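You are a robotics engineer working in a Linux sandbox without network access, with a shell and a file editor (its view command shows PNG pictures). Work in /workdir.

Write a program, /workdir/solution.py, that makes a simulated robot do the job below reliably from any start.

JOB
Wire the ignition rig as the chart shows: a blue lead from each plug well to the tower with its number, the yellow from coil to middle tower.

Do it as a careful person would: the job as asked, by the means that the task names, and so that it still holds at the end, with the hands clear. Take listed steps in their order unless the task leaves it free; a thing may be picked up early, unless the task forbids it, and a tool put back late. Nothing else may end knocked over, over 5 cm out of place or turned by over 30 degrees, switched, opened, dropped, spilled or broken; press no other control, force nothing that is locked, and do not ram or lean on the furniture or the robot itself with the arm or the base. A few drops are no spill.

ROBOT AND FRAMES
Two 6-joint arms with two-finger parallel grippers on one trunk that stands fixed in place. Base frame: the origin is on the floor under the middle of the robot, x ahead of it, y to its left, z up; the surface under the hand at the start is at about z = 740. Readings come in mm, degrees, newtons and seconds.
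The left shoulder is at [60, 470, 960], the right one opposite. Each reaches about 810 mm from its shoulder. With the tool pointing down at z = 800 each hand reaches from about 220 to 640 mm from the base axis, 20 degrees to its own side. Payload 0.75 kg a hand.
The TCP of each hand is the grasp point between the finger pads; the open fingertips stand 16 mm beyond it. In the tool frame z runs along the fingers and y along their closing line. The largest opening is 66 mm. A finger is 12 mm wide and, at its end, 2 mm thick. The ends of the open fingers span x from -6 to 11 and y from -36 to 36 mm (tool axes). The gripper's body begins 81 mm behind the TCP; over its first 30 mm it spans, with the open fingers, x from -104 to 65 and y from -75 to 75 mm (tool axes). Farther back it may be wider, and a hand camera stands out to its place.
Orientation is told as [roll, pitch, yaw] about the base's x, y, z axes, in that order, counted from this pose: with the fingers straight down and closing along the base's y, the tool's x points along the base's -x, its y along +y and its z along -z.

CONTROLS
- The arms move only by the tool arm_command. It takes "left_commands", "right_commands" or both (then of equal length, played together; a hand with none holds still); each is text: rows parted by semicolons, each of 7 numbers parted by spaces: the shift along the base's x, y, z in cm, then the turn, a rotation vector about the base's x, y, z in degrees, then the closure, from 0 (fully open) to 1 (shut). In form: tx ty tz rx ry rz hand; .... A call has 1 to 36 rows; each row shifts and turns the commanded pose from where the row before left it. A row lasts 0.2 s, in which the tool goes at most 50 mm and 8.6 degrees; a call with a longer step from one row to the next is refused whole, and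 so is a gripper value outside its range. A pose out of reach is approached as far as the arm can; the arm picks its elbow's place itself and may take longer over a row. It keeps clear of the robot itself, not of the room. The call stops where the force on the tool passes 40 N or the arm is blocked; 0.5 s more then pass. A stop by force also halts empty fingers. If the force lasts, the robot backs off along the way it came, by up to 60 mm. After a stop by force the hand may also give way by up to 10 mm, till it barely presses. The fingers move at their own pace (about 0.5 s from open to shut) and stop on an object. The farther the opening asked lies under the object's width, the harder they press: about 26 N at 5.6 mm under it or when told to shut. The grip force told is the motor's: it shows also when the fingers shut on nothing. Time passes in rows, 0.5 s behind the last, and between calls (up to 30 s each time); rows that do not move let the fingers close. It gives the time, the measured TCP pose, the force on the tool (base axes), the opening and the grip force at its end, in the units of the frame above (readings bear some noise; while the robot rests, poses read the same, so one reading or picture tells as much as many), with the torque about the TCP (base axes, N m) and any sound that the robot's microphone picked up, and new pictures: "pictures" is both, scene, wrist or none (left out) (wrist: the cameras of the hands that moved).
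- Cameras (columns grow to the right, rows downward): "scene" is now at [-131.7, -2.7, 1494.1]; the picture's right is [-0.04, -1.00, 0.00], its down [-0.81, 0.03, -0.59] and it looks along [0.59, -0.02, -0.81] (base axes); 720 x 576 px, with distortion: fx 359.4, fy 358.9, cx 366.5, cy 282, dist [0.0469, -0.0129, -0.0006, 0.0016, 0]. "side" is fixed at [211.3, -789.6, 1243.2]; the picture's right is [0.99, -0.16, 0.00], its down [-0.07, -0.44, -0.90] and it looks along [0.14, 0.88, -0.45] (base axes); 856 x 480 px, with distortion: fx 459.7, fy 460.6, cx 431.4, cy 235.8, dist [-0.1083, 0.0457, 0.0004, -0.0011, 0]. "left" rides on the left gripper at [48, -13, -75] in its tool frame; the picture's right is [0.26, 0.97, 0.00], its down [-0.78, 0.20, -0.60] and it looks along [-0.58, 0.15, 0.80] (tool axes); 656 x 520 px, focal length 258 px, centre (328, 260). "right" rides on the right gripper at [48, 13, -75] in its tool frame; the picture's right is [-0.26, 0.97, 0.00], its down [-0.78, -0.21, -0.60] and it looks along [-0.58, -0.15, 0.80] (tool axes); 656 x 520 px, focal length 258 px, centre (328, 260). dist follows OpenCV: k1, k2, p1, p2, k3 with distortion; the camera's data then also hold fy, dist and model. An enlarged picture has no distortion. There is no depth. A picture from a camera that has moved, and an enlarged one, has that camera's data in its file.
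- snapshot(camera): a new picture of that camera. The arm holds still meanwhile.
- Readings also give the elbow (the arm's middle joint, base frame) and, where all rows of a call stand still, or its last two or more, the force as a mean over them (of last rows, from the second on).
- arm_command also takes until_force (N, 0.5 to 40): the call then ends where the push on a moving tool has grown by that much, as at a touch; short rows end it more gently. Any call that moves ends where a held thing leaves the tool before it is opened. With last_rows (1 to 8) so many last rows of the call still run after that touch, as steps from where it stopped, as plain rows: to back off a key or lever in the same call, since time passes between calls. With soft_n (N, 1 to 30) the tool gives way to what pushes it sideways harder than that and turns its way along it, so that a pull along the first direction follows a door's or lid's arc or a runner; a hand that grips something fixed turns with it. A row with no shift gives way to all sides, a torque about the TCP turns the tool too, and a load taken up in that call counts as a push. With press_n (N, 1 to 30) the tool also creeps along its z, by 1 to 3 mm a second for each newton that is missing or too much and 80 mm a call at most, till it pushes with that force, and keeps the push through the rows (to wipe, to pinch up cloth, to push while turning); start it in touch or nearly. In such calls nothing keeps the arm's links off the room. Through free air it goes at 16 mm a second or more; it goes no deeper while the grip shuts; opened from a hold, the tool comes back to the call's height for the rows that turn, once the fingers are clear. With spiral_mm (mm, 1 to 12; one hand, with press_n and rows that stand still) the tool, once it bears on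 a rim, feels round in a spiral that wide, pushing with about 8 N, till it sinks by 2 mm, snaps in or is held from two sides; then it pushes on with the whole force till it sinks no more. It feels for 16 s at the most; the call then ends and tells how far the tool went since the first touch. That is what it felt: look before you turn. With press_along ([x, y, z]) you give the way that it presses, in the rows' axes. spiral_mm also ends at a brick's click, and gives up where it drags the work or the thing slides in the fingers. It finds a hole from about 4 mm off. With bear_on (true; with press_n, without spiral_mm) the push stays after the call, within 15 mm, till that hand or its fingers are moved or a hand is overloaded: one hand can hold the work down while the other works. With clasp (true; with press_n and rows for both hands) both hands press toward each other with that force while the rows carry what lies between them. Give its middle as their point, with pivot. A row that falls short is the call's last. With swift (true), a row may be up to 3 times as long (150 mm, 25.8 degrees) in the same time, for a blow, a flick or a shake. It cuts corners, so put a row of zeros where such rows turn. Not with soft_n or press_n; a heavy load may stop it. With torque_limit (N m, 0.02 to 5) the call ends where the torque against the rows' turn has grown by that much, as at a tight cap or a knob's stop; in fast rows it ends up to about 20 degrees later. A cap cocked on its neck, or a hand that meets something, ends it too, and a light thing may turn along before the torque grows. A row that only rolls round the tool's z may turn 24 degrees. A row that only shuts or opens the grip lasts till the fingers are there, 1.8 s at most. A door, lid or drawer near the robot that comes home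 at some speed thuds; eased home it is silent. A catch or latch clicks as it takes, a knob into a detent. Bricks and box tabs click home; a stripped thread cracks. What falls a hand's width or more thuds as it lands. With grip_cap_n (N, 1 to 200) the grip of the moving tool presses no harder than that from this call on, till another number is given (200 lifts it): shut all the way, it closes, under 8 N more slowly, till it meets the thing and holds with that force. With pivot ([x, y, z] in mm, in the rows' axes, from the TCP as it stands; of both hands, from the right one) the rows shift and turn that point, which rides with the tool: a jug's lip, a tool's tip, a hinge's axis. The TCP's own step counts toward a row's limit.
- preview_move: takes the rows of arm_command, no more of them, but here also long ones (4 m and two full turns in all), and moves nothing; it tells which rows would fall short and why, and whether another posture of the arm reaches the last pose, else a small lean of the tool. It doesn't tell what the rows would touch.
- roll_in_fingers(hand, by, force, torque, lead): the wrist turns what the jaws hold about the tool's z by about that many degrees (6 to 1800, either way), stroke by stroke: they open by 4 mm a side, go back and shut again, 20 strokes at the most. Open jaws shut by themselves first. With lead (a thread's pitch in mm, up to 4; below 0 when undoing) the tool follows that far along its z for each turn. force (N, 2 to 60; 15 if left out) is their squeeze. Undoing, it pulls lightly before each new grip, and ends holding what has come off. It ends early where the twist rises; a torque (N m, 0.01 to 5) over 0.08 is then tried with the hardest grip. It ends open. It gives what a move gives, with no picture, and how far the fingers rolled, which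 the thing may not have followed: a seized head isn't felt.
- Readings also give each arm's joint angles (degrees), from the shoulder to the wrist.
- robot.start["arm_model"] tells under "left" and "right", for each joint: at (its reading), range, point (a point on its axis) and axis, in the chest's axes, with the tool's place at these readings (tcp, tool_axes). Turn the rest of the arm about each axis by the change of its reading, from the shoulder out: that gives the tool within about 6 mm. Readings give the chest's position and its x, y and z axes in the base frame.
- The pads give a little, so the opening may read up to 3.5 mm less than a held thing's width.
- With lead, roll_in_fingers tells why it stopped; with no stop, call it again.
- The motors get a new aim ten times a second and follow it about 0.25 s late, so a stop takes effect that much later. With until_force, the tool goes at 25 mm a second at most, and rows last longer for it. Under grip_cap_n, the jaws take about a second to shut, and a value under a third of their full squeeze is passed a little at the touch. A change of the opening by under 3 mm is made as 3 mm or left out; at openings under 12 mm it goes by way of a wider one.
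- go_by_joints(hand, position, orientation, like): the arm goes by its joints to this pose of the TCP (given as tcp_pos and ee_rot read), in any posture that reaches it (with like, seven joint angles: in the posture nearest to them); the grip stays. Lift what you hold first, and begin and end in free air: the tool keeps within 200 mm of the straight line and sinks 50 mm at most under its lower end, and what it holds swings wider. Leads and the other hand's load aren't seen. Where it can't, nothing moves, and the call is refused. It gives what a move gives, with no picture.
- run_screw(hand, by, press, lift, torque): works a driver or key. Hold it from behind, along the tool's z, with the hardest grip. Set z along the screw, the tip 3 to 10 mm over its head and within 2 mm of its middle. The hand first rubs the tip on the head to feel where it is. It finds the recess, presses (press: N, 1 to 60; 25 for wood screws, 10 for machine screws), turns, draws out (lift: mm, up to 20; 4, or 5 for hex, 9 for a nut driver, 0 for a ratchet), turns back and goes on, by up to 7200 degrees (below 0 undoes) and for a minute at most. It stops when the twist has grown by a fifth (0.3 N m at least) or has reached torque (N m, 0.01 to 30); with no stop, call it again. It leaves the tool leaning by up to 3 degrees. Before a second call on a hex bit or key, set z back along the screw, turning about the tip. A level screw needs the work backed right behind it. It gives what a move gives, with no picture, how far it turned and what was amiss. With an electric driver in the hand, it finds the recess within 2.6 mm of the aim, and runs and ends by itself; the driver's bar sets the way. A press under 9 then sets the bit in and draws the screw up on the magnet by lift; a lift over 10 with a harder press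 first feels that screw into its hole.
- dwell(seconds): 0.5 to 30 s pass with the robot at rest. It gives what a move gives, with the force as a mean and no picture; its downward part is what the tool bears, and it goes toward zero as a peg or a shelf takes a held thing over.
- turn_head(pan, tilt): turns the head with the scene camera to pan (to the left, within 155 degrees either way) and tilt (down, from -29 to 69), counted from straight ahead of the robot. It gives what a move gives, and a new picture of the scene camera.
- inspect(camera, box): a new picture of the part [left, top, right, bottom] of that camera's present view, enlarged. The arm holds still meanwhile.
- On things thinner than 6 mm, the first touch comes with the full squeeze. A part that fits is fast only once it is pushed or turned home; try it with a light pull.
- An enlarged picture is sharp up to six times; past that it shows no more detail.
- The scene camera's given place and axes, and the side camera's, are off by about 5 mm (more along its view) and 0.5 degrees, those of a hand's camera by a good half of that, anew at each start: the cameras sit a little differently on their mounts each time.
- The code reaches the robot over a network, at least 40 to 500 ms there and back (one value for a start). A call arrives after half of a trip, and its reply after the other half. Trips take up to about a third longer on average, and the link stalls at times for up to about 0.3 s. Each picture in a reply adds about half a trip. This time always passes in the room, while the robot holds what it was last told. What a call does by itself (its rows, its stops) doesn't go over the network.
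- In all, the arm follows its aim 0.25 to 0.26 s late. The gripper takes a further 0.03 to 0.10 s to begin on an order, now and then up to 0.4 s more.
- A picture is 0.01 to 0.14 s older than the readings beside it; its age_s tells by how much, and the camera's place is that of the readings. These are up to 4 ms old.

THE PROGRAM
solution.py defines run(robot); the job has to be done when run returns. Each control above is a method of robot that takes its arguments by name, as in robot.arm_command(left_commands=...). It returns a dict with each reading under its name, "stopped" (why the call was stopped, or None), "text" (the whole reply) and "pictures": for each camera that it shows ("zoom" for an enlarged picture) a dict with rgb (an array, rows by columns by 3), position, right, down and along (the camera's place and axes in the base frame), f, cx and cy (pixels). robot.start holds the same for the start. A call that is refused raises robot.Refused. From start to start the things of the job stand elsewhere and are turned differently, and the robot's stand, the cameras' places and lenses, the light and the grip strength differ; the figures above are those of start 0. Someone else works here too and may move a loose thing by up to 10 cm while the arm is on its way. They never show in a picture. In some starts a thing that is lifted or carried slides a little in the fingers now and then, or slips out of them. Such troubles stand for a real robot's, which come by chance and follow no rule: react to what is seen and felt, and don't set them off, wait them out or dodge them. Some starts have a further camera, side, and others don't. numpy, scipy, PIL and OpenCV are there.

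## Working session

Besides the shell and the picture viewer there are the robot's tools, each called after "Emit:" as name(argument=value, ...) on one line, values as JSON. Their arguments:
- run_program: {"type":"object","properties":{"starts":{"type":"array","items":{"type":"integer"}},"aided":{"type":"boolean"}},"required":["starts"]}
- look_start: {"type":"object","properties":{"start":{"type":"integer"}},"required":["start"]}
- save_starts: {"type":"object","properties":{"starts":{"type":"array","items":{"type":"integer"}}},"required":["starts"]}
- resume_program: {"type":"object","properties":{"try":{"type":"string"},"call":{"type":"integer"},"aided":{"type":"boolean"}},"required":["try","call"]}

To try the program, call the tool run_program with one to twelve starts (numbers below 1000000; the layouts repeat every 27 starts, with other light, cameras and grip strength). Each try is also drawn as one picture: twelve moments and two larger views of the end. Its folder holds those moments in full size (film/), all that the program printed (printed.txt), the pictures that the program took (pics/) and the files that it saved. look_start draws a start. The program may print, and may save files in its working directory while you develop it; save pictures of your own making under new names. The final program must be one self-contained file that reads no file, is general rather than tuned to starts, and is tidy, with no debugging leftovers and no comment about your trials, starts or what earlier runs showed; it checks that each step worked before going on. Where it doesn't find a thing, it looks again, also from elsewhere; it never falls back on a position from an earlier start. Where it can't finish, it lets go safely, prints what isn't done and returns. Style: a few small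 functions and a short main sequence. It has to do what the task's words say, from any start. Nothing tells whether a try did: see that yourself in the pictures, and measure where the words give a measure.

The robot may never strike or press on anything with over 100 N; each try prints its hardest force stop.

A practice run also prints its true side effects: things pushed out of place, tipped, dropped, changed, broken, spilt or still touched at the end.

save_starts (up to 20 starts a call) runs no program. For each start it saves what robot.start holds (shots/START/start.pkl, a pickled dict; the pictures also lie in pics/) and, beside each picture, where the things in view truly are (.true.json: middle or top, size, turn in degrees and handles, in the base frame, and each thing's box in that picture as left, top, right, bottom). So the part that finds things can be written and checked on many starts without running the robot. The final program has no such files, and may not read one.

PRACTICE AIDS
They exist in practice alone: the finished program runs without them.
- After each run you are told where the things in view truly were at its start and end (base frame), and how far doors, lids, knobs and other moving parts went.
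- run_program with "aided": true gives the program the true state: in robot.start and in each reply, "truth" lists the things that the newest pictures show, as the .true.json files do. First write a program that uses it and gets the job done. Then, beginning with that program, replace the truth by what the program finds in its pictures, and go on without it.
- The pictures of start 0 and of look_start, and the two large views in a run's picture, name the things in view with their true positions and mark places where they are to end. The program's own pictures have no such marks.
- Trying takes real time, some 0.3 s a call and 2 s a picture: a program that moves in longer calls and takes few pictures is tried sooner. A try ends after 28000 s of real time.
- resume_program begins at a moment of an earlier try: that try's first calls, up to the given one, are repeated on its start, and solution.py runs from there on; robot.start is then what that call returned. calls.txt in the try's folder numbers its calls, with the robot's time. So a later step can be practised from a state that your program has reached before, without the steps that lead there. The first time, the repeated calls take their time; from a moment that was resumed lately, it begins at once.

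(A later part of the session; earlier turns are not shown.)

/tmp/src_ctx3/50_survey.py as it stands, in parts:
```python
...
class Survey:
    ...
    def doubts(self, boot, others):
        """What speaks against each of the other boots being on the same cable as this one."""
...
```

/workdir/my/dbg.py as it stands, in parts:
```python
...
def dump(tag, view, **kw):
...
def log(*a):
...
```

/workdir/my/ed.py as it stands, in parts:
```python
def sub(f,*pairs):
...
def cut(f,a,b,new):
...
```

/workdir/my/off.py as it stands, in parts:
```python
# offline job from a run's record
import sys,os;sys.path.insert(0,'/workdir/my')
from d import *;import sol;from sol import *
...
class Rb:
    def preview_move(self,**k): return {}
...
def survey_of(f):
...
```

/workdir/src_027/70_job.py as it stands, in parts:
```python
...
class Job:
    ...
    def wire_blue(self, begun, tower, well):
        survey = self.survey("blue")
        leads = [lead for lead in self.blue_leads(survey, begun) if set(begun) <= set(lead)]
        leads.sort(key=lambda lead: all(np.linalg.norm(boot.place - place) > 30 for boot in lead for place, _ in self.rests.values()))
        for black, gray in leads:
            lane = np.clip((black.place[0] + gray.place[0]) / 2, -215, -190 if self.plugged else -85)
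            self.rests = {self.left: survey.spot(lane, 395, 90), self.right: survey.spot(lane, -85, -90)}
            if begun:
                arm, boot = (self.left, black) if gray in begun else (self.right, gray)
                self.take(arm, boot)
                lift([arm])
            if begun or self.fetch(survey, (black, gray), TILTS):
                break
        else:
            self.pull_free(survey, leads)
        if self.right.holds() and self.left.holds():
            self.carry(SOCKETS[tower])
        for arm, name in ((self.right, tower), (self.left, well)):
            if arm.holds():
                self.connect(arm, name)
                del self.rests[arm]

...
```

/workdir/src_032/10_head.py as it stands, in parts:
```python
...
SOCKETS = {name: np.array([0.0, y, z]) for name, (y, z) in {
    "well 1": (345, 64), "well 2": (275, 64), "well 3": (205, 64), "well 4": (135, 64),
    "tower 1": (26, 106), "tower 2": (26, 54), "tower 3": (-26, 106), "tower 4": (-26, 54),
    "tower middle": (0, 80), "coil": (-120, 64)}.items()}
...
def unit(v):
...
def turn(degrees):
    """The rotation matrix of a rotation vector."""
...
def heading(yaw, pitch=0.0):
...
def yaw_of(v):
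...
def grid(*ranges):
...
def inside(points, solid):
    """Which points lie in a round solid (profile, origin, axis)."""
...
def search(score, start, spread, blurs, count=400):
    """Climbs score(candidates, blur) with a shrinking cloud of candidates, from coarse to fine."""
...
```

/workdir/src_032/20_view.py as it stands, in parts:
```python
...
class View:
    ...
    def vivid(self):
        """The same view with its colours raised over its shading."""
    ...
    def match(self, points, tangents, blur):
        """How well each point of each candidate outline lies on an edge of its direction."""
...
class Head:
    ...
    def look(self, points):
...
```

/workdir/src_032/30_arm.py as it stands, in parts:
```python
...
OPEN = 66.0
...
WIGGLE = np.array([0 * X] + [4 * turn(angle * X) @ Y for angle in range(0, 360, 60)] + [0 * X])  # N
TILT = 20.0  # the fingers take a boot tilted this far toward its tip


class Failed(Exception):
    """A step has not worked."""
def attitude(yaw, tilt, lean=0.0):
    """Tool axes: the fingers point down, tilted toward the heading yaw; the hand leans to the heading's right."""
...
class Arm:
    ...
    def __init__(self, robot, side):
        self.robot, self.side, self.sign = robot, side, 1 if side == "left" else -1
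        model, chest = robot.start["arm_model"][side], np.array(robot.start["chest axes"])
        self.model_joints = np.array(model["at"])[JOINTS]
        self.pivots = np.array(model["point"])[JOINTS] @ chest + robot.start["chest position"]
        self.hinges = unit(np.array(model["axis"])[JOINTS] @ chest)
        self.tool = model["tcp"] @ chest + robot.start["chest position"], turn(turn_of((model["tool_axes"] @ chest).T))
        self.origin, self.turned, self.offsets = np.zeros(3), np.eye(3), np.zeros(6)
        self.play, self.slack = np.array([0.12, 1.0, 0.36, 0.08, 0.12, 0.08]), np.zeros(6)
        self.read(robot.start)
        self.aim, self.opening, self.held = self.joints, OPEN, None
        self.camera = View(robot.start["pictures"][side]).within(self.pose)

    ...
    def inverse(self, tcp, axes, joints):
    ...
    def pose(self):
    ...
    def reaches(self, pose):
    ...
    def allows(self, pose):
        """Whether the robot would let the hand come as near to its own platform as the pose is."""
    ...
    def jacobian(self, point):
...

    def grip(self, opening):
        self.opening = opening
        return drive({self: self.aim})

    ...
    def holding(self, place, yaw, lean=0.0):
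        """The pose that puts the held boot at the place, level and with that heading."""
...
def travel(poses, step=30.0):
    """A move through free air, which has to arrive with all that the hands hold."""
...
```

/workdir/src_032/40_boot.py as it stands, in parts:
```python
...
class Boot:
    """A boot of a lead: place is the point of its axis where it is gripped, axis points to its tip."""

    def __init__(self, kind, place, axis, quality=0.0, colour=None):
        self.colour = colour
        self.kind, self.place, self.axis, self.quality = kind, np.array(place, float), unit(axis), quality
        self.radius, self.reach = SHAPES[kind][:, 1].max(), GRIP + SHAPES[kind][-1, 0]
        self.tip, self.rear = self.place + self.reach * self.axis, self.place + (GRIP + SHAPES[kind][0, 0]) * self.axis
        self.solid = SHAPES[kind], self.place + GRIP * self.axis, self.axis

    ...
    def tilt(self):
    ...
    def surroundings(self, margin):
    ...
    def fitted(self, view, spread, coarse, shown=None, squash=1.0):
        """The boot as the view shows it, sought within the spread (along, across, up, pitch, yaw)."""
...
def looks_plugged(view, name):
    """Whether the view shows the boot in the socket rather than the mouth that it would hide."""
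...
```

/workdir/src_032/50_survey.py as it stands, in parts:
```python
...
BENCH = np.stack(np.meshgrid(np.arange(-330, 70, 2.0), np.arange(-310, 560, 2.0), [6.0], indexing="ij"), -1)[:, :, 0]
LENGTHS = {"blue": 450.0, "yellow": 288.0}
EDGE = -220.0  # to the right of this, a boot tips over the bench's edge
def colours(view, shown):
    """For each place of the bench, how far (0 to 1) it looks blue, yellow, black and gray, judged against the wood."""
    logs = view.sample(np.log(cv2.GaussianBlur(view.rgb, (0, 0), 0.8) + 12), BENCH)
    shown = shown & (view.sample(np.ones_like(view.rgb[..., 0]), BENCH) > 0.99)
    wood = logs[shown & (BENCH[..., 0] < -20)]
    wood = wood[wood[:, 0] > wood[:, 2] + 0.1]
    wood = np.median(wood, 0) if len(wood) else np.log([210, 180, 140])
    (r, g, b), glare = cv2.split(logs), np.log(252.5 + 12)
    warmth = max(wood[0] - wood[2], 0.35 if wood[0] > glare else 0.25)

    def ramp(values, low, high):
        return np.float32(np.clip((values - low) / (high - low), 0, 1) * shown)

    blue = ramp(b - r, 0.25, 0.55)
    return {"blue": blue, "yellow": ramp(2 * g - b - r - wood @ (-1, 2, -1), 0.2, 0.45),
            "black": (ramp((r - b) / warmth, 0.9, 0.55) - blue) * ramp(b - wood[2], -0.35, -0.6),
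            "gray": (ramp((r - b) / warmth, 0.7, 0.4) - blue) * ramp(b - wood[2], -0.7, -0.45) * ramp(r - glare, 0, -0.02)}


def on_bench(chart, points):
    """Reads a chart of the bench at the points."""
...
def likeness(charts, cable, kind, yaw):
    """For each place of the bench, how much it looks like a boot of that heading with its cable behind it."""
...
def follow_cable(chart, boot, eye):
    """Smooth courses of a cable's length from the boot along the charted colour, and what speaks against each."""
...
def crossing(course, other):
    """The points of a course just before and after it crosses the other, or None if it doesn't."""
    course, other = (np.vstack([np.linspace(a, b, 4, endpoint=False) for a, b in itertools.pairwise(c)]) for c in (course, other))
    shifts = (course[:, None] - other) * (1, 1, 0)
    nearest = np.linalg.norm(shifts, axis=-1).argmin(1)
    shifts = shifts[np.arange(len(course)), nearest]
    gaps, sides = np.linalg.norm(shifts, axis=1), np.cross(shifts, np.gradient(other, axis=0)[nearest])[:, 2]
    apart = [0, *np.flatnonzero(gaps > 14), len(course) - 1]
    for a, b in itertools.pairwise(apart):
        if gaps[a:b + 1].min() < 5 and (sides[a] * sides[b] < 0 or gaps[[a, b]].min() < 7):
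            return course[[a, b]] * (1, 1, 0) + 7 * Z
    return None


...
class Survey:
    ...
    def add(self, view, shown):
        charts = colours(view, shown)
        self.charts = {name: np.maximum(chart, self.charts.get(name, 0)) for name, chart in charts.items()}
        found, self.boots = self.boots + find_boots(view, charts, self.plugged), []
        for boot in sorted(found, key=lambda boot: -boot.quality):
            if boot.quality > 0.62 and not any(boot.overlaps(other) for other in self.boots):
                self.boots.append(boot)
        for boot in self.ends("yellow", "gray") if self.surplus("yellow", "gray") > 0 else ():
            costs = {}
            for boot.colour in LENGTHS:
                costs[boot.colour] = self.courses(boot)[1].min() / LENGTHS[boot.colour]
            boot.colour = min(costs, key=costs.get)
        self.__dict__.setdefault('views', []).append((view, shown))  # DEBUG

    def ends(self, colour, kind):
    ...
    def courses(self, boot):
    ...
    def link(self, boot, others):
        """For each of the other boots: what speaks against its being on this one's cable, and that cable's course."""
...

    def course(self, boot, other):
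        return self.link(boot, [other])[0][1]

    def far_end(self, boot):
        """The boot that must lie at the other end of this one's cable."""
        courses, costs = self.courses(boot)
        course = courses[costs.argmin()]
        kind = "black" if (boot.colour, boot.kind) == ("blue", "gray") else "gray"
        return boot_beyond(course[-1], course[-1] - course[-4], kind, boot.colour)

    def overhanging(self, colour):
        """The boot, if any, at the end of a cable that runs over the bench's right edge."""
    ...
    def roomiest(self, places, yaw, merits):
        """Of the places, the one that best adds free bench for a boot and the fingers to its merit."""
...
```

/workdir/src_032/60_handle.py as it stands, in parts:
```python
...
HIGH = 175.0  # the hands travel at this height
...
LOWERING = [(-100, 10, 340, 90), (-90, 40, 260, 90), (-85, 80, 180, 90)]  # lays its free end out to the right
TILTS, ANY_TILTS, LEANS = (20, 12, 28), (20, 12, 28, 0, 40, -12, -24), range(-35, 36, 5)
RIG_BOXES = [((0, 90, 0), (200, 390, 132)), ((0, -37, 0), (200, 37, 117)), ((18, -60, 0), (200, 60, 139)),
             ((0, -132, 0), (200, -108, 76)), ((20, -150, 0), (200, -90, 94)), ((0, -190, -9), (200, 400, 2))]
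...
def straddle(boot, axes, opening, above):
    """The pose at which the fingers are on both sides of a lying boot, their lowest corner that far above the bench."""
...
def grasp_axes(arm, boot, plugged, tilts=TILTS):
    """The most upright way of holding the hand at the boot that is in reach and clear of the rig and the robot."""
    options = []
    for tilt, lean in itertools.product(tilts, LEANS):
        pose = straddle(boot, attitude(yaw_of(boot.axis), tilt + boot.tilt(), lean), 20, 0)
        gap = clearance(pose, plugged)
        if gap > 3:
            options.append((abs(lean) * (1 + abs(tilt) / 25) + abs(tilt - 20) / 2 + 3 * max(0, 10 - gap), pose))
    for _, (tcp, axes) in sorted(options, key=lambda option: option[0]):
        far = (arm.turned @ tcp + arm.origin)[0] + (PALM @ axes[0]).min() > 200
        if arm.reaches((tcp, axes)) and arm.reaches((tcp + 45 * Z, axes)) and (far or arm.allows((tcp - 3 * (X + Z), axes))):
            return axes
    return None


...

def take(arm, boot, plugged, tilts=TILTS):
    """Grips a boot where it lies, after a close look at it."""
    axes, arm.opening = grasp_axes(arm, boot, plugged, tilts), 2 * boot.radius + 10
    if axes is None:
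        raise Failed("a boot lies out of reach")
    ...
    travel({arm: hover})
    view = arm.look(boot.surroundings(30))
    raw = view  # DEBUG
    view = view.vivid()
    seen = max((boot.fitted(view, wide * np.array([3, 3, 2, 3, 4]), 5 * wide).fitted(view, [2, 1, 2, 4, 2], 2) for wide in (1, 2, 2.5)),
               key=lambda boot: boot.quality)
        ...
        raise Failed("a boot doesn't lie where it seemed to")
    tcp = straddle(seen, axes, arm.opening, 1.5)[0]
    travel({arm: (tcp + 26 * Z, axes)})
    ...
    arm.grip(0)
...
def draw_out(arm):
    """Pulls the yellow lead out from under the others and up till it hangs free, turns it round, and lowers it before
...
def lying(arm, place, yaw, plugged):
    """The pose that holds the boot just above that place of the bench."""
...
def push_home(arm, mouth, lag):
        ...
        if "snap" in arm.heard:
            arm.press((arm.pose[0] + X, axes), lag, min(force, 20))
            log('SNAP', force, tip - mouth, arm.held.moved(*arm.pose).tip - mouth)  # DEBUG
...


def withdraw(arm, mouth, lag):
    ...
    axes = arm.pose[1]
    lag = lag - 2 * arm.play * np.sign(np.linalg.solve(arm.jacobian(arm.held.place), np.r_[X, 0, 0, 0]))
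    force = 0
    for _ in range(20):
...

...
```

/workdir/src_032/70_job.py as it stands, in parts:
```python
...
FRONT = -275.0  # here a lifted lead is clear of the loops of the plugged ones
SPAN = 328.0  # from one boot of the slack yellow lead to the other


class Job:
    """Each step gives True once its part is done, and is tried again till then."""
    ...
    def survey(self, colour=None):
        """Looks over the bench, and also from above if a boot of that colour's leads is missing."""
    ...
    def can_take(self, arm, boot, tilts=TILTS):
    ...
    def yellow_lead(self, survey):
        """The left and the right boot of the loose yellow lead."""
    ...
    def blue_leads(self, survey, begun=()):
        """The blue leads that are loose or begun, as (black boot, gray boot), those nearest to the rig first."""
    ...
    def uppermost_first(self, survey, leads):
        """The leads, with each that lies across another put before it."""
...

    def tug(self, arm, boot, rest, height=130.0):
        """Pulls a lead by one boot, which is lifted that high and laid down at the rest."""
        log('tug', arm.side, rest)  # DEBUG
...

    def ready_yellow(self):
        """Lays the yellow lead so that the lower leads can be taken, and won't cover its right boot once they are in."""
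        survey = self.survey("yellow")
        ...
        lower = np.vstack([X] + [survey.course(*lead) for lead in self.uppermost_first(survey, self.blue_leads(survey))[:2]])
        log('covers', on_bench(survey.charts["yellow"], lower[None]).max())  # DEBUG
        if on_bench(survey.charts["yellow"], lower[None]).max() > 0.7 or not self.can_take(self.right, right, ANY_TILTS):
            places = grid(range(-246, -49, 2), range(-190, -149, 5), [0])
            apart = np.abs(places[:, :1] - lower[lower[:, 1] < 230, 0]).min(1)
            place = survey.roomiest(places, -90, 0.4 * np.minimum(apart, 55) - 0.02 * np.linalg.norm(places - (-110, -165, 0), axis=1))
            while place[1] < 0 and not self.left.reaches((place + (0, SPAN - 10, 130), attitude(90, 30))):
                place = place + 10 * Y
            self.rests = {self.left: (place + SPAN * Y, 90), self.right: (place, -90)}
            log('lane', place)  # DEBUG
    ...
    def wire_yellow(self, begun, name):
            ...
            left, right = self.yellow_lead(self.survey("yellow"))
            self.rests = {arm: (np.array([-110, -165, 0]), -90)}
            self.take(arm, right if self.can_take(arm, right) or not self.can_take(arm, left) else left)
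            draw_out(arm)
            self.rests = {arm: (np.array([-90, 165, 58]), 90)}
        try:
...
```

```bash
cd /workdir && cat > /tmp/p.py <<'E'
import sys;sys.path.insert(0,'/workdir/my')
from ed import *
sub('50_survey.py',
'''    course, other = (np.vstack([np.linspace(a, b, 4, endpoint=False) for a, b in itertools.pairwise(c)]) for c in (course, other))
''','',
'''    def course(self, boot, other):
        return self.link(boot, [other])[0][1]
''','''    def course(self, boot, other):
        """Points along the cable between two boots, about 3 mm apart."""
        rough = self.link(boot, [other])[0][1]
        return np.vstack([np.linspace(a, b, 4, endpoint=False) for a, b in itertools.pairwise(rough)])

    def covers(self, boots, course):
        """Whether the yellow lead, which ends in these boots, lies on top of a blue cable's course."""
        blue, yellow = (on_bench(self.charts[colour], course[None])[0] for colour in ("blue", "yellow"))
        at_boot = np.any([inside(course, boot.solid) for boot in boots], 0)
        return ((yellow > 0.7) | (at_boot & (blue < 0.3))).any()
''')
sub('70_job.py',
'''        log('covers', on_bench(survey.charts["yellow"], lower[None]).max())  # DEBUG
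        if on_bench(survey.charts["yellow"], lower[None]).max() > 0.7 or not self.can_take(self.right, right, ANY_TILTS):
''','''        log('covers', on_bench(survey.charts["yellow"], lower[None]).max(), survey.covers((left, right), lower))  # DEBUG
        if survey.covers((left, right), lower) or not self.can_take(self.right, right, ANY_TILTS):
''',
'''            self.take(arm, right if self.can_take(arm, right) or not self.can_take(arm, left) else left)
            draw_out(arm)
''','''            if self.can_take(arm, right):
                self.take(arm, right)
            elif self.can_take(arm, right, ANY_TILTS):
                return self.tug(arm, right, self.rests[arm])
            elif self.can_take(arm, left):
                self.take(arm, left)
            else:
                self.misses = []
                raise Failed("the yellow lead can't be taken")
            draw_out(arm)
''')
sub('60_handle.py',
'''    for _, (tcp, axes) in sorted(options, key=lambda option: option[0]):
''','''    for margin, (_, (tcp, axes)) in itertools.product((8, 3), sorted(options, key=lambda option: option[0])):
''','arm.allows((tcp - 3 * (X + Z), axes))','arm.allows((tcp - margin * (X + Z), axes))',
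'min(force, 20))','min(force, 17))',
'''def take(arm, boot, plugged, tilts=TILTS):
''','''def look_closely(arm, boot):
    """The boot as the hand's camera sees it, lying on the bench or else propped up on other leads."""
    view = arm.look(boot.surroundings(30))
    raw = view  # DEBUG
    view = view.vivid()
    propped = [(Boot(boot.kind, boot.place + up * (Z - 0.6 * X), heading(yaw_of(boot.axis), pitch)), 2)
               for up, pitch in grid((8, 20), (-22, 0, 22))]
    for guesses, least in (([(boot, 1), (boot, 2), (boot, 2.5)], 0.22), (propped, 0.31)):
        fits = [guess.fitted(view, wide * np.array([3, 3, 2, 3, 4]), 5 * wide) for guess, wide in guesses]
        seen = max((fit.fitted(view, [2, 1, 2, 4, 2], 2) for fit in fits), key=lambda fit: fit.quality)
        log('take', dump('take', raw, b=seen.__dict__, b0=boot.__dict__), arm.side, seen.kind, seen.place, 'off', seen.place - boot.place, 'yaw %.0f pitch %.0f' % (yaw_of(seen.axis), seen.tilt()), 'q', seen.quality, arm.pose[1][:, 2].round(2).tolist())  # DEBUG
        if seen.quality > least:
            return seen
    raise Failed("a boot doesn't lie where it seemed to")


def take(arm, boot, plugged, tilts=TILTS):
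''')
cut('60_handle.py','''    view = arm.look(boot.surroundings(30))
    raw = view  # DEBUG
    view = view.vivid()
    seen = max((boot.fitted(view, wide''','''    tcp = straddle(seen, axes, arm.opening, 1.5)[0]''','''    seen = look_closely(arm, boot)
    axes = grasp_axes(arm, seen, plugged, tilts)
    if axes is None:
        raise Failed("a boot lies out of reach")
''')
E
python3 /tmp/p.py && my/build.sh my/dbg.py && cat > my/t32.py <<'E'
import sys,glob,re;sys.path.insert(0,'/workdir/my')
from off import *
sol.log=lambda *a:0
for run in '032_start25 027_start35 024_start33 023_start34 030_start71 032_start20 023_start40 027_start82 028_start15 028_start14'.split():
    S=survey_of(sorted(glob.glob('runs/'+run+'/*survey.pkl'))[0])
    J=Job.__new__(Job);J.plugged=set();J.couples=[]
    Yl=J.yellow_lead(S);B=J.blue_leads(S);C=[S.course(*b) for b in B]
    print(run,[bool(S.covers(Yl,c)) for c in C],[(i,j) for i,j in itertools.permutations(range(len(C)),2) if crossing(C[i],C[j]) is not None])
E
python3 my/t32.py; grep -n 'inspect\|snapshot' runs/032_start25/calls.txt | sed -n '1,60p' | cut -c1-80 | tail -32
```

```text
032_start25 [True, False, False, False] []
027_start35 [True, False, False, False] []
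024_start33 [False, False, False, False] []
023_start34 [False, False, False, False] []
030_start71 [False, False, False, False] [(1, 2), (2, 1)]
032_start20 [False, False, False, False] []
023_start40 [False, False, False, False] []
027_start82 [True, False, False, False] [(0, 1), (1, 0)]
028_start15 [False, False, False, False] [(1, 2), (2, 1), (2, 3), (3, 2)]
028_start14 [False, False, False, False] [(0, 1), (1, 0)]
164:164 244.9 s inspect
189:189 280.9 s inspect
212:212 320.3 s inspect
213:213 320.6 s inspect
214:214 320.8 s inspect
215:215 323.7 s inspect
219:219 333.1 s inspect
228:228 346.3 s inspect
229:229 349.3 s inspect
233:233 358.8 s inspect
242:242 371.6 s inspect
243:243 374.6 s inspect
252:252 386.1 s inspect
253:253 389.1 s inspect
262:262 400.6 s inspect
263:263 403.5 s inspect
272:272 415.2 s inspect
273:273 418.1 s inspect
282:282 429.4 s inspect
283:283 432.4 s inspect
292:292 443.9 s inspect
293:293 446.9 s inspect
302:302 458.4 s inspect
303:303 461.4 s inspect
312:312 472.9 s inspect
313:313 475.9 s inspect
322:322 487.3 s inspect
323:323 490.2 s inspect
332:332 501.6 s inspect
333:333 504.6 s inspect
342:342 515.9 s inspect
343:343 518.8 s inspect
```

```bash
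cd /workdir; ls -ld --time-style=full-iso runs/027* runs/028* runs/03* src_0* | awk '{print $6,substr($7,1,8),$9}'; for r in runs/032_*; do tail -1 $r/calls.txt | cut -c1-40; done; cat src/*.py | grep -v '# DEBUG$' | awk 'length>125{print NR": "length": "$0}'
```

```text
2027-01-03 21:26:10 runs/027_start28
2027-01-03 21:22:08 runs/027_start35
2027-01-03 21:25:38 runs/027_start55
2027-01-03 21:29:23 runs/027_start65
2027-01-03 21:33:04 runs/027_start66
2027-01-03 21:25:32 runs/027_start82
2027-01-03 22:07:35 runs/028_start14
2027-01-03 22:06:14 runs/028_start15
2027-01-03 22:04:54 runs/028_start16
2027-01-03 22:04:41 runs/028_start17
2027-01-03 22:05:07 runs/028_start18
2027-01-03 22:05:40 runs/028_start19
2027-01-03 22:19:41 runs/030_start109
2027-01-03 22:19:55 runs/030_start41
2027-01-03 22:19:54 runs/030_start42
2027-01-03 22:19:54 runs/030_start44
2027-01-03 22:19:44 runs/030_start68
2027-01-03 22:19:44 runs/030_start69
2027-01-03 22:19:36 runs/030_start71
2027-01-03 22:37:37 runs/031_start17
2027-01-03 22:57:24 runs/032_start20
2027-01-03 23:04:32 runs/032_start21
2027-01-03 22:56:35 runs/032_start22
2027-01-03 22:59:22 runs/032_start23
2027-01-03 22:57:45 runs/032_start24
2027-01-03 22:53:30 runs/032_start25
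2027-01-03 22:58:01 runs/032_start26
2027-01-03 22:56:48 runs/032_start98
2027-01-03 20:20:39 src_023
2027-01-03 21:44:50 src_027
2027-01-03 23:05:21 src_032
598 808.1 s inspect
732 1144.6 s inspect
606 729.6 s inspect
642 844.3 s inspect
663 820.4 s inspect
443 662.4 s inspect
578 871.5 s inspect
603 714.6 s inspect
657: 132:     scores = np.array([likeness(charts, cable, *choice) for choice in choices]) * (BENCH[..., 0] < -8) * (BENCH[..., 1] > EDGE - 16)
754: 126:         return follow_cable(np.maximum(self.charts[boot.colour], 0.5 * np.max(list(self.charts.values()), 0)), boot, self.eye)
844: 130:         if arm.reaches((tcp, axes)) and arm.reaches((tcp + 45 * Z, axes)) and (far or arm.allows((tcp - margin * (X + Z), axes))):
962: 131:         poses = {arm: lying(arm, np.minimum(boot.place, (-85, 430, 0)), yaw_of(boot.axis), plugged) for arm, boot in boots.items()}
976: 131:     held = max((guess.fitted(near, [4, 0.5, 2.5, 4, 1], 6, arm.shows, squash) for guess in guesses), key=lambda boot: boot.quality)
981: 139:     shift, quality = search(lambda shifts, blur: (view.match(points + shifts[:, None], tangents, blur) * shown).sum(1) / (shown.sum() + 1),
1063: 129:             drive({arm: arm.joints + lag - arm.play * np.sign(np.linalg.solve(arm.jacobian(arm.held.place), np.r_[X, 0, 0, 0]))})
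1075: 126: ORDER = [("tower 2", "well 2"), ("tower 4", "well 4"), ("tower middle", "coil"), ("tower 1", "well 1"), ("tower 3", "well 3")]
1159: 129:             self.plugged -= {name for name in self.plugged if ys[0] < SOCKETS[name][1] < ys[1] and not looks_plugged(view, name)}
1170: 129:         blacks, grays = ([boot for boot in begun if boot.kind == kind] + survey.ends("blue", kind) for kind in ("black", "gray"))
1174: 128:                 doubts[i, j] = doubt - 4 * any(np.abs(seen - (black.place, grays[j].place)).max() < 15 for seen in self.couples)
1229: 135:             place = survey.roomiest(places, -90, 0.4 * np.minimum(apart, 55) - 0.02 * np.linalg.norm(places - (-110, -165, 0), axis=1))
1285: 134:         leads.sort(key=lambda lead: all(np.linalg.norm(boot.place - place) > 30 for boot in lead for place, _ in self.rests.values()))
1317: 128:             travel({arm: arm.holding(np.array([FRONT, middle + 230 * arm.sign, HIGH]), 90 * arm.sign) for arm in self.arms}, 20)
```

```bash
cd /workdir; cat src/*.py | grep -v '# DEBUG$' | awk 'length>120 && length<=125{print length": "$0}'
```

```text
125: FINGER_EDGES = np.array([((12.2, 52, -10), (8.9, 33.8, 16)), ((7.8, 33, 16), (-1, 33, 16)), ((-1, 33, 16), (-9.8, 33, -35))])
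121:             self.fields[level] = cv2.GaussianBlur(self.fields["sharp"], (0, 0), sigma) * np.float32(max(1, sigma) ** 0.5)
122:         """Notes a move (with no aim: a stop), and where it has left each joint within the play that friction gives it."""
122:         driven = (np.abs(moved) > max(0.15, np.abs(moved).max() / 20)) & ((self.play < 0.5) | (slack * moved > 0) | short)
123:         for pivot, hinge, step in zip(self.pivots, self.hinges, turn(self.hinges * (joints - self.model_joints)[:, None])):
123:         joints = self.inverse(self.turned @ pose[0] + self.origin, self.turned @ pose[1], self.model_joints) - self.offsets
123:         return not any("fall short" in key for key in self.robot.preview_move(**{self.side + "_commands": ";".join(rows)}))
123:             "gray": (ramp((r - b) / warmth, 0.7, 0.4) - blue) * ramp(b - wood[2], -0.7, -0.45) * ramp(r - glare, 0, -0.02)}
124:         boot = Boot(kind, BENCH[i, j] + 3 * unit(view.eye - BENCH[i, j]), heading(yaw)).fitted(view, [2, 1.5, 0.3, 2, 4], 2)
123:     step, bends = (LENGTHS[boot.colour] - boot.rear[2] ** 2 / 450) / count, np.array([-30, -20, -12, -6, 0, 6, 12, 20, 30])
124:     """The pose that points the held boot into the rig with its tip at that place, leaning as little as the reach allows."""
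122:     lean = -arm.sign * next((lean for lean in range(0, 40, 4) if arm.reaches(arm.holding(home, 0, -arm.sign * lean))), 40)
122:     """Pushes the entered boot straight along the socket, harder where it sticks, till it snaps in, and then once more."""
124:         leads = [(blacks[i], grays[j]) for i, j in zip(*linear_sum_assignment(np.minimum(doubts, 18))) if doubts[i, j] < 18]
121:         """Lays the yellow lead so that the lower leads can be taken, and won't cover its right boot once they are in."""
125:         lower = np.vstack([X] + [survey.course(*lead) for lead in self.uppermost_first(survey, self.blue_leads(survey))[:2]])
122:         leads = self.uppermost_first(survey, [lead for lead in self.blue_leads(survey, begun) if set(begun) <= set(lead)])
```

```bash
cd /workdir && cat > /tmp/p.py <<'E'
import sys;sys.path.insert(0,'/workdir/my')
from ed import *
sub('10_head.py',
'''((7.8, 33, 16), (-1, 33, 16)), ((-1, 33, 16), (-9.8, 33, -35))])''','''((7.8, 33, 16), (-1, 33, 16)),
                         ((-1, 33, 16), (-9.8, 33, -35))])''')
sub('20_view.py',
'''            self.fields[level] = cv2.GaussianBlur(self.fields["sharp"], (0, 0), sigma) * np.float32(max(1, sigma) ** 0.5)
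''','''            gain = np.float32(max(1, sigma) ** 0.5)
            self.fields[level] = gain * cv2.GaussianBlur(self.fields["sharp"], (0, 0), sigma)
''')
sub('30_arm.py',
'''and where it has left each joint within the play that friction gives it."""''','''and where it has left each joint within its friction's play."""''',
'''        driven = (np.abs(moved) > max(0.15, np.abs(moved).max() / 20)) & ((self.play < 0.5) | (slack * moved > 0) | short)
''','''        driven = np.abs(moved) > max(0.15, np.abs(moved).max() / 20)
        driven &= (self.play < 0.5) | (slack * moved > 0) | short
''',
'''        for pivot, hinge, step in zip(self.pivots, self.hinges, turn(self.hinges * (joints - self.model_joints)[:, None])):
''','''        steps = turn(self.hinges * (joints - self.model_joints)[:, None])
        for pivot, hinge, step in zip(self.pivots, self.hinges, steps):
''',
'''        joints = self.inverse(self.turned @ pose[0] + self.origin, self.turned @ pose[1], self.model_joints) - self.offsets
''','''        tcp, axes = self.turned @ pose[0] + self.origin, self.turned @ pose[1]
        joints = self.inverse(tcp, axes, self.model_joints) - self.offsets
''',
'''        return not any("fall short" in key for key in self.robot.preview_move(**{self.side + "_commands": ";".join(rows)}))
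''','''        preview = self.robot.preview_move(**{self.side + "_commands": ";".join(rows)})
        return not any("fall short" in key for key in preview)
''',
'''    def grip(self, opening):
''','''    def friction(self):
        """How far friction makes the joints lag while the held boot goes into the rig."""
        return self.play * np.sign(np.linalg.solve(self.jacobian(self.held.place), np.r_[X, 0, 0, 0]))

    def grip(self, opening):
''',
'''        self.aim, self.opening, self.held = self.joints, OPEN, None
''','''        self.aim, self.lag, self.opening, self.held = self.joints, np.zeros(6), OPEN, None
''')
sub('40_boot.py',
'''        self.colour = colour
        self.kind, self.place, self.axis, self.quality = kind, np.array(place, float), unit(axis), quality
''','''        self.kind, self.colour, self.quality = kind, colour, quality
        self.place, self.axis = np.array(place, float), unit(axis)
''','''    """A boot of a lead: place is the point of its axis where it is gripped, axis points to its tip."""''',
'''    """A boot on a cable of that colour: place is the point of its axis where it is gripped, axis points to its tip."""''')
sub('50_survey.py',
'''    scores = np.array([likeness(charts, cable, *choice) for choice in choices]) * (BENCH[..., 0] < -8) * (BENCH[..., 1] > EDGE - 16)
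''','''    scores = np.array([likeness(charts, cable, *choice) for choice in choices])
    scores *= (BENCH[..., 0] < -8) & (BENCH[..., 1] > EDGE - 16)
''',
'''        boot = Boot(kind, BENCH[i, j] + 3 * unit(view.eye - BENCH[i, j]), heading(yaw)).fitted(view, [2, 1.5, 0.3, 2, 4], 2)
''','''        place = BENCH[i, j] + 3 * unit(view.eye - BENCH[i, j])
        boot = Boot(kind, place, heading(yaw)).fitted(view, [2, 1.5, 0.3, 2, 4], 2)
''',
'''    step, bends = (LENGTHS[boot.colour] - boot.rear[2] ** 2 / 450) / count, np.array([-30, -20, -12, -6, 0, 6, 12, 20, 30])
''','''    step = (LENGTHS[boot.colour] - boot.rear[2] ** 2 / 450) / count
    bends = np.array([-30, -20, -12, -6, 0, 6, 12, 20, 30])
''',
'''        return follow_cable(np.maximum(self.charts[boot.colour], 0.5 * np.max(list(self.charts.values()), 0)), boot, self.eye)
''','''        anything = np.max(list(self.charts.values()), 0)
        return follow_cable(np.maximum(self.charts[boot.colour], 0.5 * anything), boot, self.eye)
''',
'''            costs = {}
            for boot.colour in LENGTHS:
                costs[boot.colour] = self.courses(boot)[1].min() / LENGTHS[boot.colour]
            boot.colour = min(costs, key=costs.get)
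''','''            twins = [Boot(boot.kind, boot.place, boot.axis, colour=colour) for colour in LENGTHS]
            boot.colour = min(twins, key=lambda twin: self.courses(twin)[1].min() / LENGTHS[twin.colour]).colour
''')
sub('60_handle.py',
'''        if arm.reaches((tcp, axes)) and arm.reaches((tcp + 45 * Z, axes)) and (far or arm.allows((tcp - margin * (X + Z), axes))):
''','''        in_reach = arm.reaches((tcp, axes)) and arm.reaches((tcp + 45 * Z, axes))
        if in_reach and (far or arm.allows((tcp - margin * (X + Z), axes))):
''',
'''        poses = {arm: lying(arm, np.minimum(boot.place, (-85, 430, 0)), yaw_of(boot.axis), plugged) for arm, boot in boots.items()}
''','''        poses = {arm: lying(arm, np.minimum(boot.place, (-85, 430, 0)), yaw_of(boot.axis), plugged)
                 for arm, boot in boots.items()}
''',
'''    held = max((guess.fitted(near, [4, 0.5, 2.5, 4, 1], 6, arm.shows, squash) for guess in guesses), key=lambda boot: boot.quality)
    held = held.fitted(near, [1.5, 0.5, 1.5, 3, 1], 2, arm.shows, squash)
''','''    fits = [guess.fitted(near, [4, 0.5, 2.5, 4, 1], 6, arm.shows, squash) for guess in guesses]
    held = max(fits, key=lambda fit: fit.quality).fitted(near, [1.5, 0.5, 1.5, 3, 1], 2, arm.shows, squash)
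''',
'''    shift, quality = search(lambda shifts, blur: (view.match(points + shifts[:, None], tangents, blur) * shown).sum(1) / (shown.sum() + 1),
                            np.zeros(3), [0.8, 2.5, 2.5], np.geomspace(6, 1, 12), 200)
''','''
    def score(shifts, blur):
        return (view.match(points + shifts[:, None], tangents, blur) * shown).sum(1) / (shown.sum() + 1)

    shift, quality = search(score, np.zeros(3), [0.8, 2.5, 2.5], np.geomspace(6, 1, 12), 200)
''',
'''into the rig with its tip at that place, leaning as little as the reach allows."""''','''into the rig with its tip at that place, as upright as the reach allows."""''',
'''    lean = -arm.sign * next((lean for lean in range(0, 40, 4) if arm.reaches(arm.holding(home, 0, -arm.sign * lean))), 40)
''','''    leans = -arm.sign * np.arange(0, 41, 4)
    lean = next((lean for lean in leans if arm.reaches(arm.holding(home, 0, lean))), leans[-1])
''',
'''    """Pushes the entered boot straight along the socket, harder where it sticks, till it snaps in, and then once more."""''',
'''    """Pushes the entered boot along the socket, harder where it sticks, till it snaps in, and then once more."""''',
'''    lag = lag - 2 * arm.play * np.sign(np.linalg.solve(arm.jacobian(arm.held.place), np.r_[X, 0, 0, 0]))
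''','''    lag = lag - 2 * arm.friction()
''',
'''arm.play * np.sign(np.linalg.solve(arm.jacobian(arm.held.place), np.r_[X, 0, 0, 0]))})''','''arm.friction()})''')
sub('70_job.py',
'''("tower middle", "coil"), ("tower 1", "well 1")''','''("tower middle", "coil"),
         ("tower 1", "well 1")''',
'''            self.plugged -= {name for name in self.plugged if ys[0] < SOCKETS[name][1] < ys[1] and not looks_plugged(view, name)}
''','''            shown = [name for name in self.plugged if ys[0] < SOCKETS[name][1] < ys[1]]
            self.plugged -= {name for name in shown if not looks_plugged(view, name)}
''',
'''        blacks, grays = ([boot for boot in begun if boot.kind == kind] + survey.ends("blue", kind) for kind in ("black", "gray"))
''','''        blacks, grays = ([boot for boot in begun if boot.kind == kind] + survey.ends("blue", kind)
                         for kind in ("black", "gray"))
''',
'''                doubts[i, j] = doubt - 4 * any(np.abs(seen - (black.place, grays[j].place)).max() < 15 for seen in self.couples)
''','''                known = any(np.abs(couple - (black.place, grays[j].place)).max() < 15 for couple in self.couples)
                doubts[i, j] = min(doubt - 4 * known, UNLINKED)
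''',
'''zip(*linear_sum_assignment(np.minimum(doubts, 18))) if doubts[i, j] < 18]''','''zip(*linear_sum_assignment(doubts)) if doubts[i, j] < UNLINKED]''',
'''SPAN = 328.0  # from one boot of the slack yellow lead to the other
''','''SPAN = 328.0  # from one boot of the slack yellow lead to the other
YELLOW_REST = np.array([-110, -165, 0]), -90  # here its right boot stays clear of the lower leads
UNLINKED = 18.0  # with this much doubt, two boots are not on one cable
''',
'''        """Lays the yellow lead so that the lower leads can be taken, and won't cover its right boot once they are in."""''',
'''        """Lays the yellow lead so that the lower leads can be taken, and won't cover its right boot when plugged."""''',
'''        lower = np.vstack([X] + [survey.course(*lead) for lead in self.uppermost_first(survey, self.blue_leads(survey))[:2]])
''','''        leads = self.uppermost_first(survey, self.blue_leads(survey))
        lower = np.vstack([X] + [survey.course(*lead) for lead in leads[:2]])
''',
'''            places = grid(range(-246, -49, 2), range(-190, -149, 5), [0])
            apart = np.abs(places[:, :1] - lower[lower[:, 1] < 230, 0]).min(1)
            place = survey.roomiest(places, -90, 0.4 * np.minimum(apart, 55) - 0.02 * np.linalg.norm(places - (-110, -165, 0), axis=1))
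            while place[1] < 0 and not self.left.reaches((place + (0, SPAN - 10, 130), attitude(90, 30))):
                place = place + 10 * Y
''','''            place = self.free_lane(survey, lower)
''',
'''    def ready_yellow(self):
''','''    def free_lane(self, survey, cables):
        """Where the yellow lead's right boot is to lie so that the lead, laid straight, keeps off these cables."""
        places = grid(range(-246, -49, 2), range(-190, -149, 5), [0])
        apart = np.minimum(np.abs(places[:, :1] - cables[cables[:, 1] < 230, 0]).min(1), 55)
        place = survey.roomiest(places, -90, 0.4 * apart - 0.02 * np.linalg.norm(places - YELLOW_REST[0], axis=1))
        while place[1] < 0 and not self.left.reaches((place + (0, SPAN - 10, 130), attitude(90, 30))):
            place = place + 10 * Y
        return place

    def ready_yellow(self):
''',
'''            self.rests = {arm: (np.array([-110, -165, 0]), -90)}
''','''            self.rests = {arm: YELLOW_REST}
''','''                return self.tug(arm, right, self.rests[arm])
''','''                self.tug(arm, right, YELLOW_REST)
                return
''',
'''        leads = self.uppermost_first(survey, [lead for lead in self.blue_leads(survey, begun) if set(begun) <= set(lead)])
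        leads.sort(key=lambda lead: all(np.linalg.norm(boot.place - place) > 30 for boot in lead for place, _ in self.rests.values()))
''','''        leads = [lead for lead in self.blue_leads(survey, begun) if set(begun) <= set(lead)]
        leads = sorted(self.uppermost_first(survey, leads), key=lambda lead: not self.just_laid(lead))
''',
'''    def tug(self, arm, boot, rest, height=130.0):
''','''    def just_laid(self, lead):
        return any(np.linalg.norm(boot.place - place) < 30 for boot in lead for place, _ in self.rests.values())

    def tug(self, arm, boot, rest, height=130.0):
''',
'''            travel({arm: arm.holding(np.array([FRONT, middle + 230 * arm.sign, HIGH]), 90 * arm.sign) for arm in self.arms}, 20)
''','''            travel({arm: arm.holding(np.array([FRONT, middle + 230 * arm.sign, HIGH]), 90 * arm.sign)
                    for arm in self.arms}, 20)
''')
E
python3 /tmp/p.py && my/build.sh my/dbg.py && cat src/*.py | grep -v '# DEBUG$' | awk 'length>120{print length": "$0}'; python3 -c "
import ast,builtins,re
s=''.join(l for l in open('my/sol.py') if not l.rstrip().endswith('# DEBUG'))
t=ast.parse(s)
import symtable
g=symtable.symtable(s,'x','exec');names={x.get_name() for x in g.get_symbols() if x.is_assigned() or x.is_imported() or x.is_namespace()}
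def walk(tb):
    for x in tb.get_symbols():
        if x.is_global() and x.get_name() not in names and not hasattr(builtins,x.get_name()): print('undefined',x.get_name(),tb.get_name())
        if tb.get_type()=='function' and x.is_local() and not x.is_referenced() and x.get_name()!='_' and not any(x.get_name() in [y.get_name() for y in c.get_symbols() if y.is_free()] for c in tb.get_children()): print('unused',x.get_name(),tb.get_name())
    for c in tb.get_children(): walk(c)
walk(g)
for n in names|set(re.findall(r'def (\w+)',s)):
    if len(re.findall(r'\b'+n+r'\b',s))<2: print('once',n)
"; python3 my/t32.py
```

```text
123:             "gray": (ramp((r - b) / warmth, 0.7, 0.4) - blue) * ramp(b - wood[2], -0.7, -0.45) * ramp(r - glare, 0, -0.02)}
unused rays hidden
unused spacing straight_edges
unused .0 genexpr
unused .0 genexpr
unused self count
unused .0 genexpr
unused shift rows
unused .0 genexpr
unused .0 genexpr
unused step drive
unused rows drive
unused first drive
unused .0 genexpr
unused .0 genexpr
unused .0 genexpr
unused .0 genexpr
unused colour ends
unused kind ends
unused .0 genexpr
unused costs link
unused ways link
unused .0 genexpr
unused inward overhead
unused upright overhead
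unused .0 genexpr
unused height lift
unused plugged lay
unused height lay
unused .0 genexpr
unused .0 genexpr
unused .0 genexpr
unused view check
unused self yellow_lead
unused .0 genexpr
unused .0 genexpr
unused .0 genexpr
unused .0 genexpr
unused .0 genexpr
unused survey uppermost_first
unused .0 genexpr
unused .0 genexpr
unused .0 genexpr
unused .0 genexpr
unused .0 genexpr
unused middle carry
once TILT
032_start25 [True, False, False, False] []
027_start35 [True, False, False, False] []
024_start33 [False, False, False, False] []
023_start34 [False, False, False, False] []
030_start71 [False, False, False, False] [(1, 2), (2, 1)]
032_start20 [False, False, False, False] []
023_start40 [False, False, False, False] []
027_start82 [True, False, False, False] [(0, 1), (1, 0)]
028_start15 [False, False, False, False] [(1, 2), (2, 1), (2, 3), (3, 2)]
028_start14 [False, False, False, False] [(0, 1), (1, 0)]
```

```bash
cd /workdir && cat > /tmp/p.py <<'E'
import sys;sys.path.insert(0,'/workdir/my')
from ed import *
sub('30_arm.py','''TILT = 20.0  # the fingers take a boot tilted this far toward its tip
''','')
sub('60_handle.py','''TILTS, ANY_TILTS, LEANS = (20, 12, 28), (20, 12, 28, 0, 40, -12, -24), range(-35, 36, 5)
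''','''TILTS = (20, 12, 28)  # of the fingers toward the tip of a boot that is to be plugged
ANY_TILTS = (*TILTS, 0, 40, -12, -24)  # for a boot that is only to be moved
LEANS = range(-35, 36, 5)
''')
sub('50_survey.py','''    blue = ramp(b - r, 0.25, 0.55)
''','''    blue, warm, bright = ramp(b - r, 0.25, 0.55), (r - b) / warmth, b - wood[2]
''','''(ramp((r - b) / warmth, 0.9, 0.55) - blue) * ramp(b - wood[2], -0.35, -0.6),''','''(ramp(warm, 0.9, 0.55) - blue) * ramp(bright, -0.35, -0.6),''',
'''(ramp((r - b) / warmth, 0.7, 0.4) - blue) * ramp(b - wood[2], -0.7, -0.45)''','''(ramp(warm, 0.7, 0.4) - blue) * ramp(bright, -0.7, -0.45)''')
E
python3 /tmp/p.py && my/build.sh my/dbg.py && python3 -c "import sys;sys.path.insert(0,'my');import sol" && python3 my/t32.py | head -2
```

```text
032_start25 [True, False, False, False] []
027_start35 [True, False, False, False] []
```

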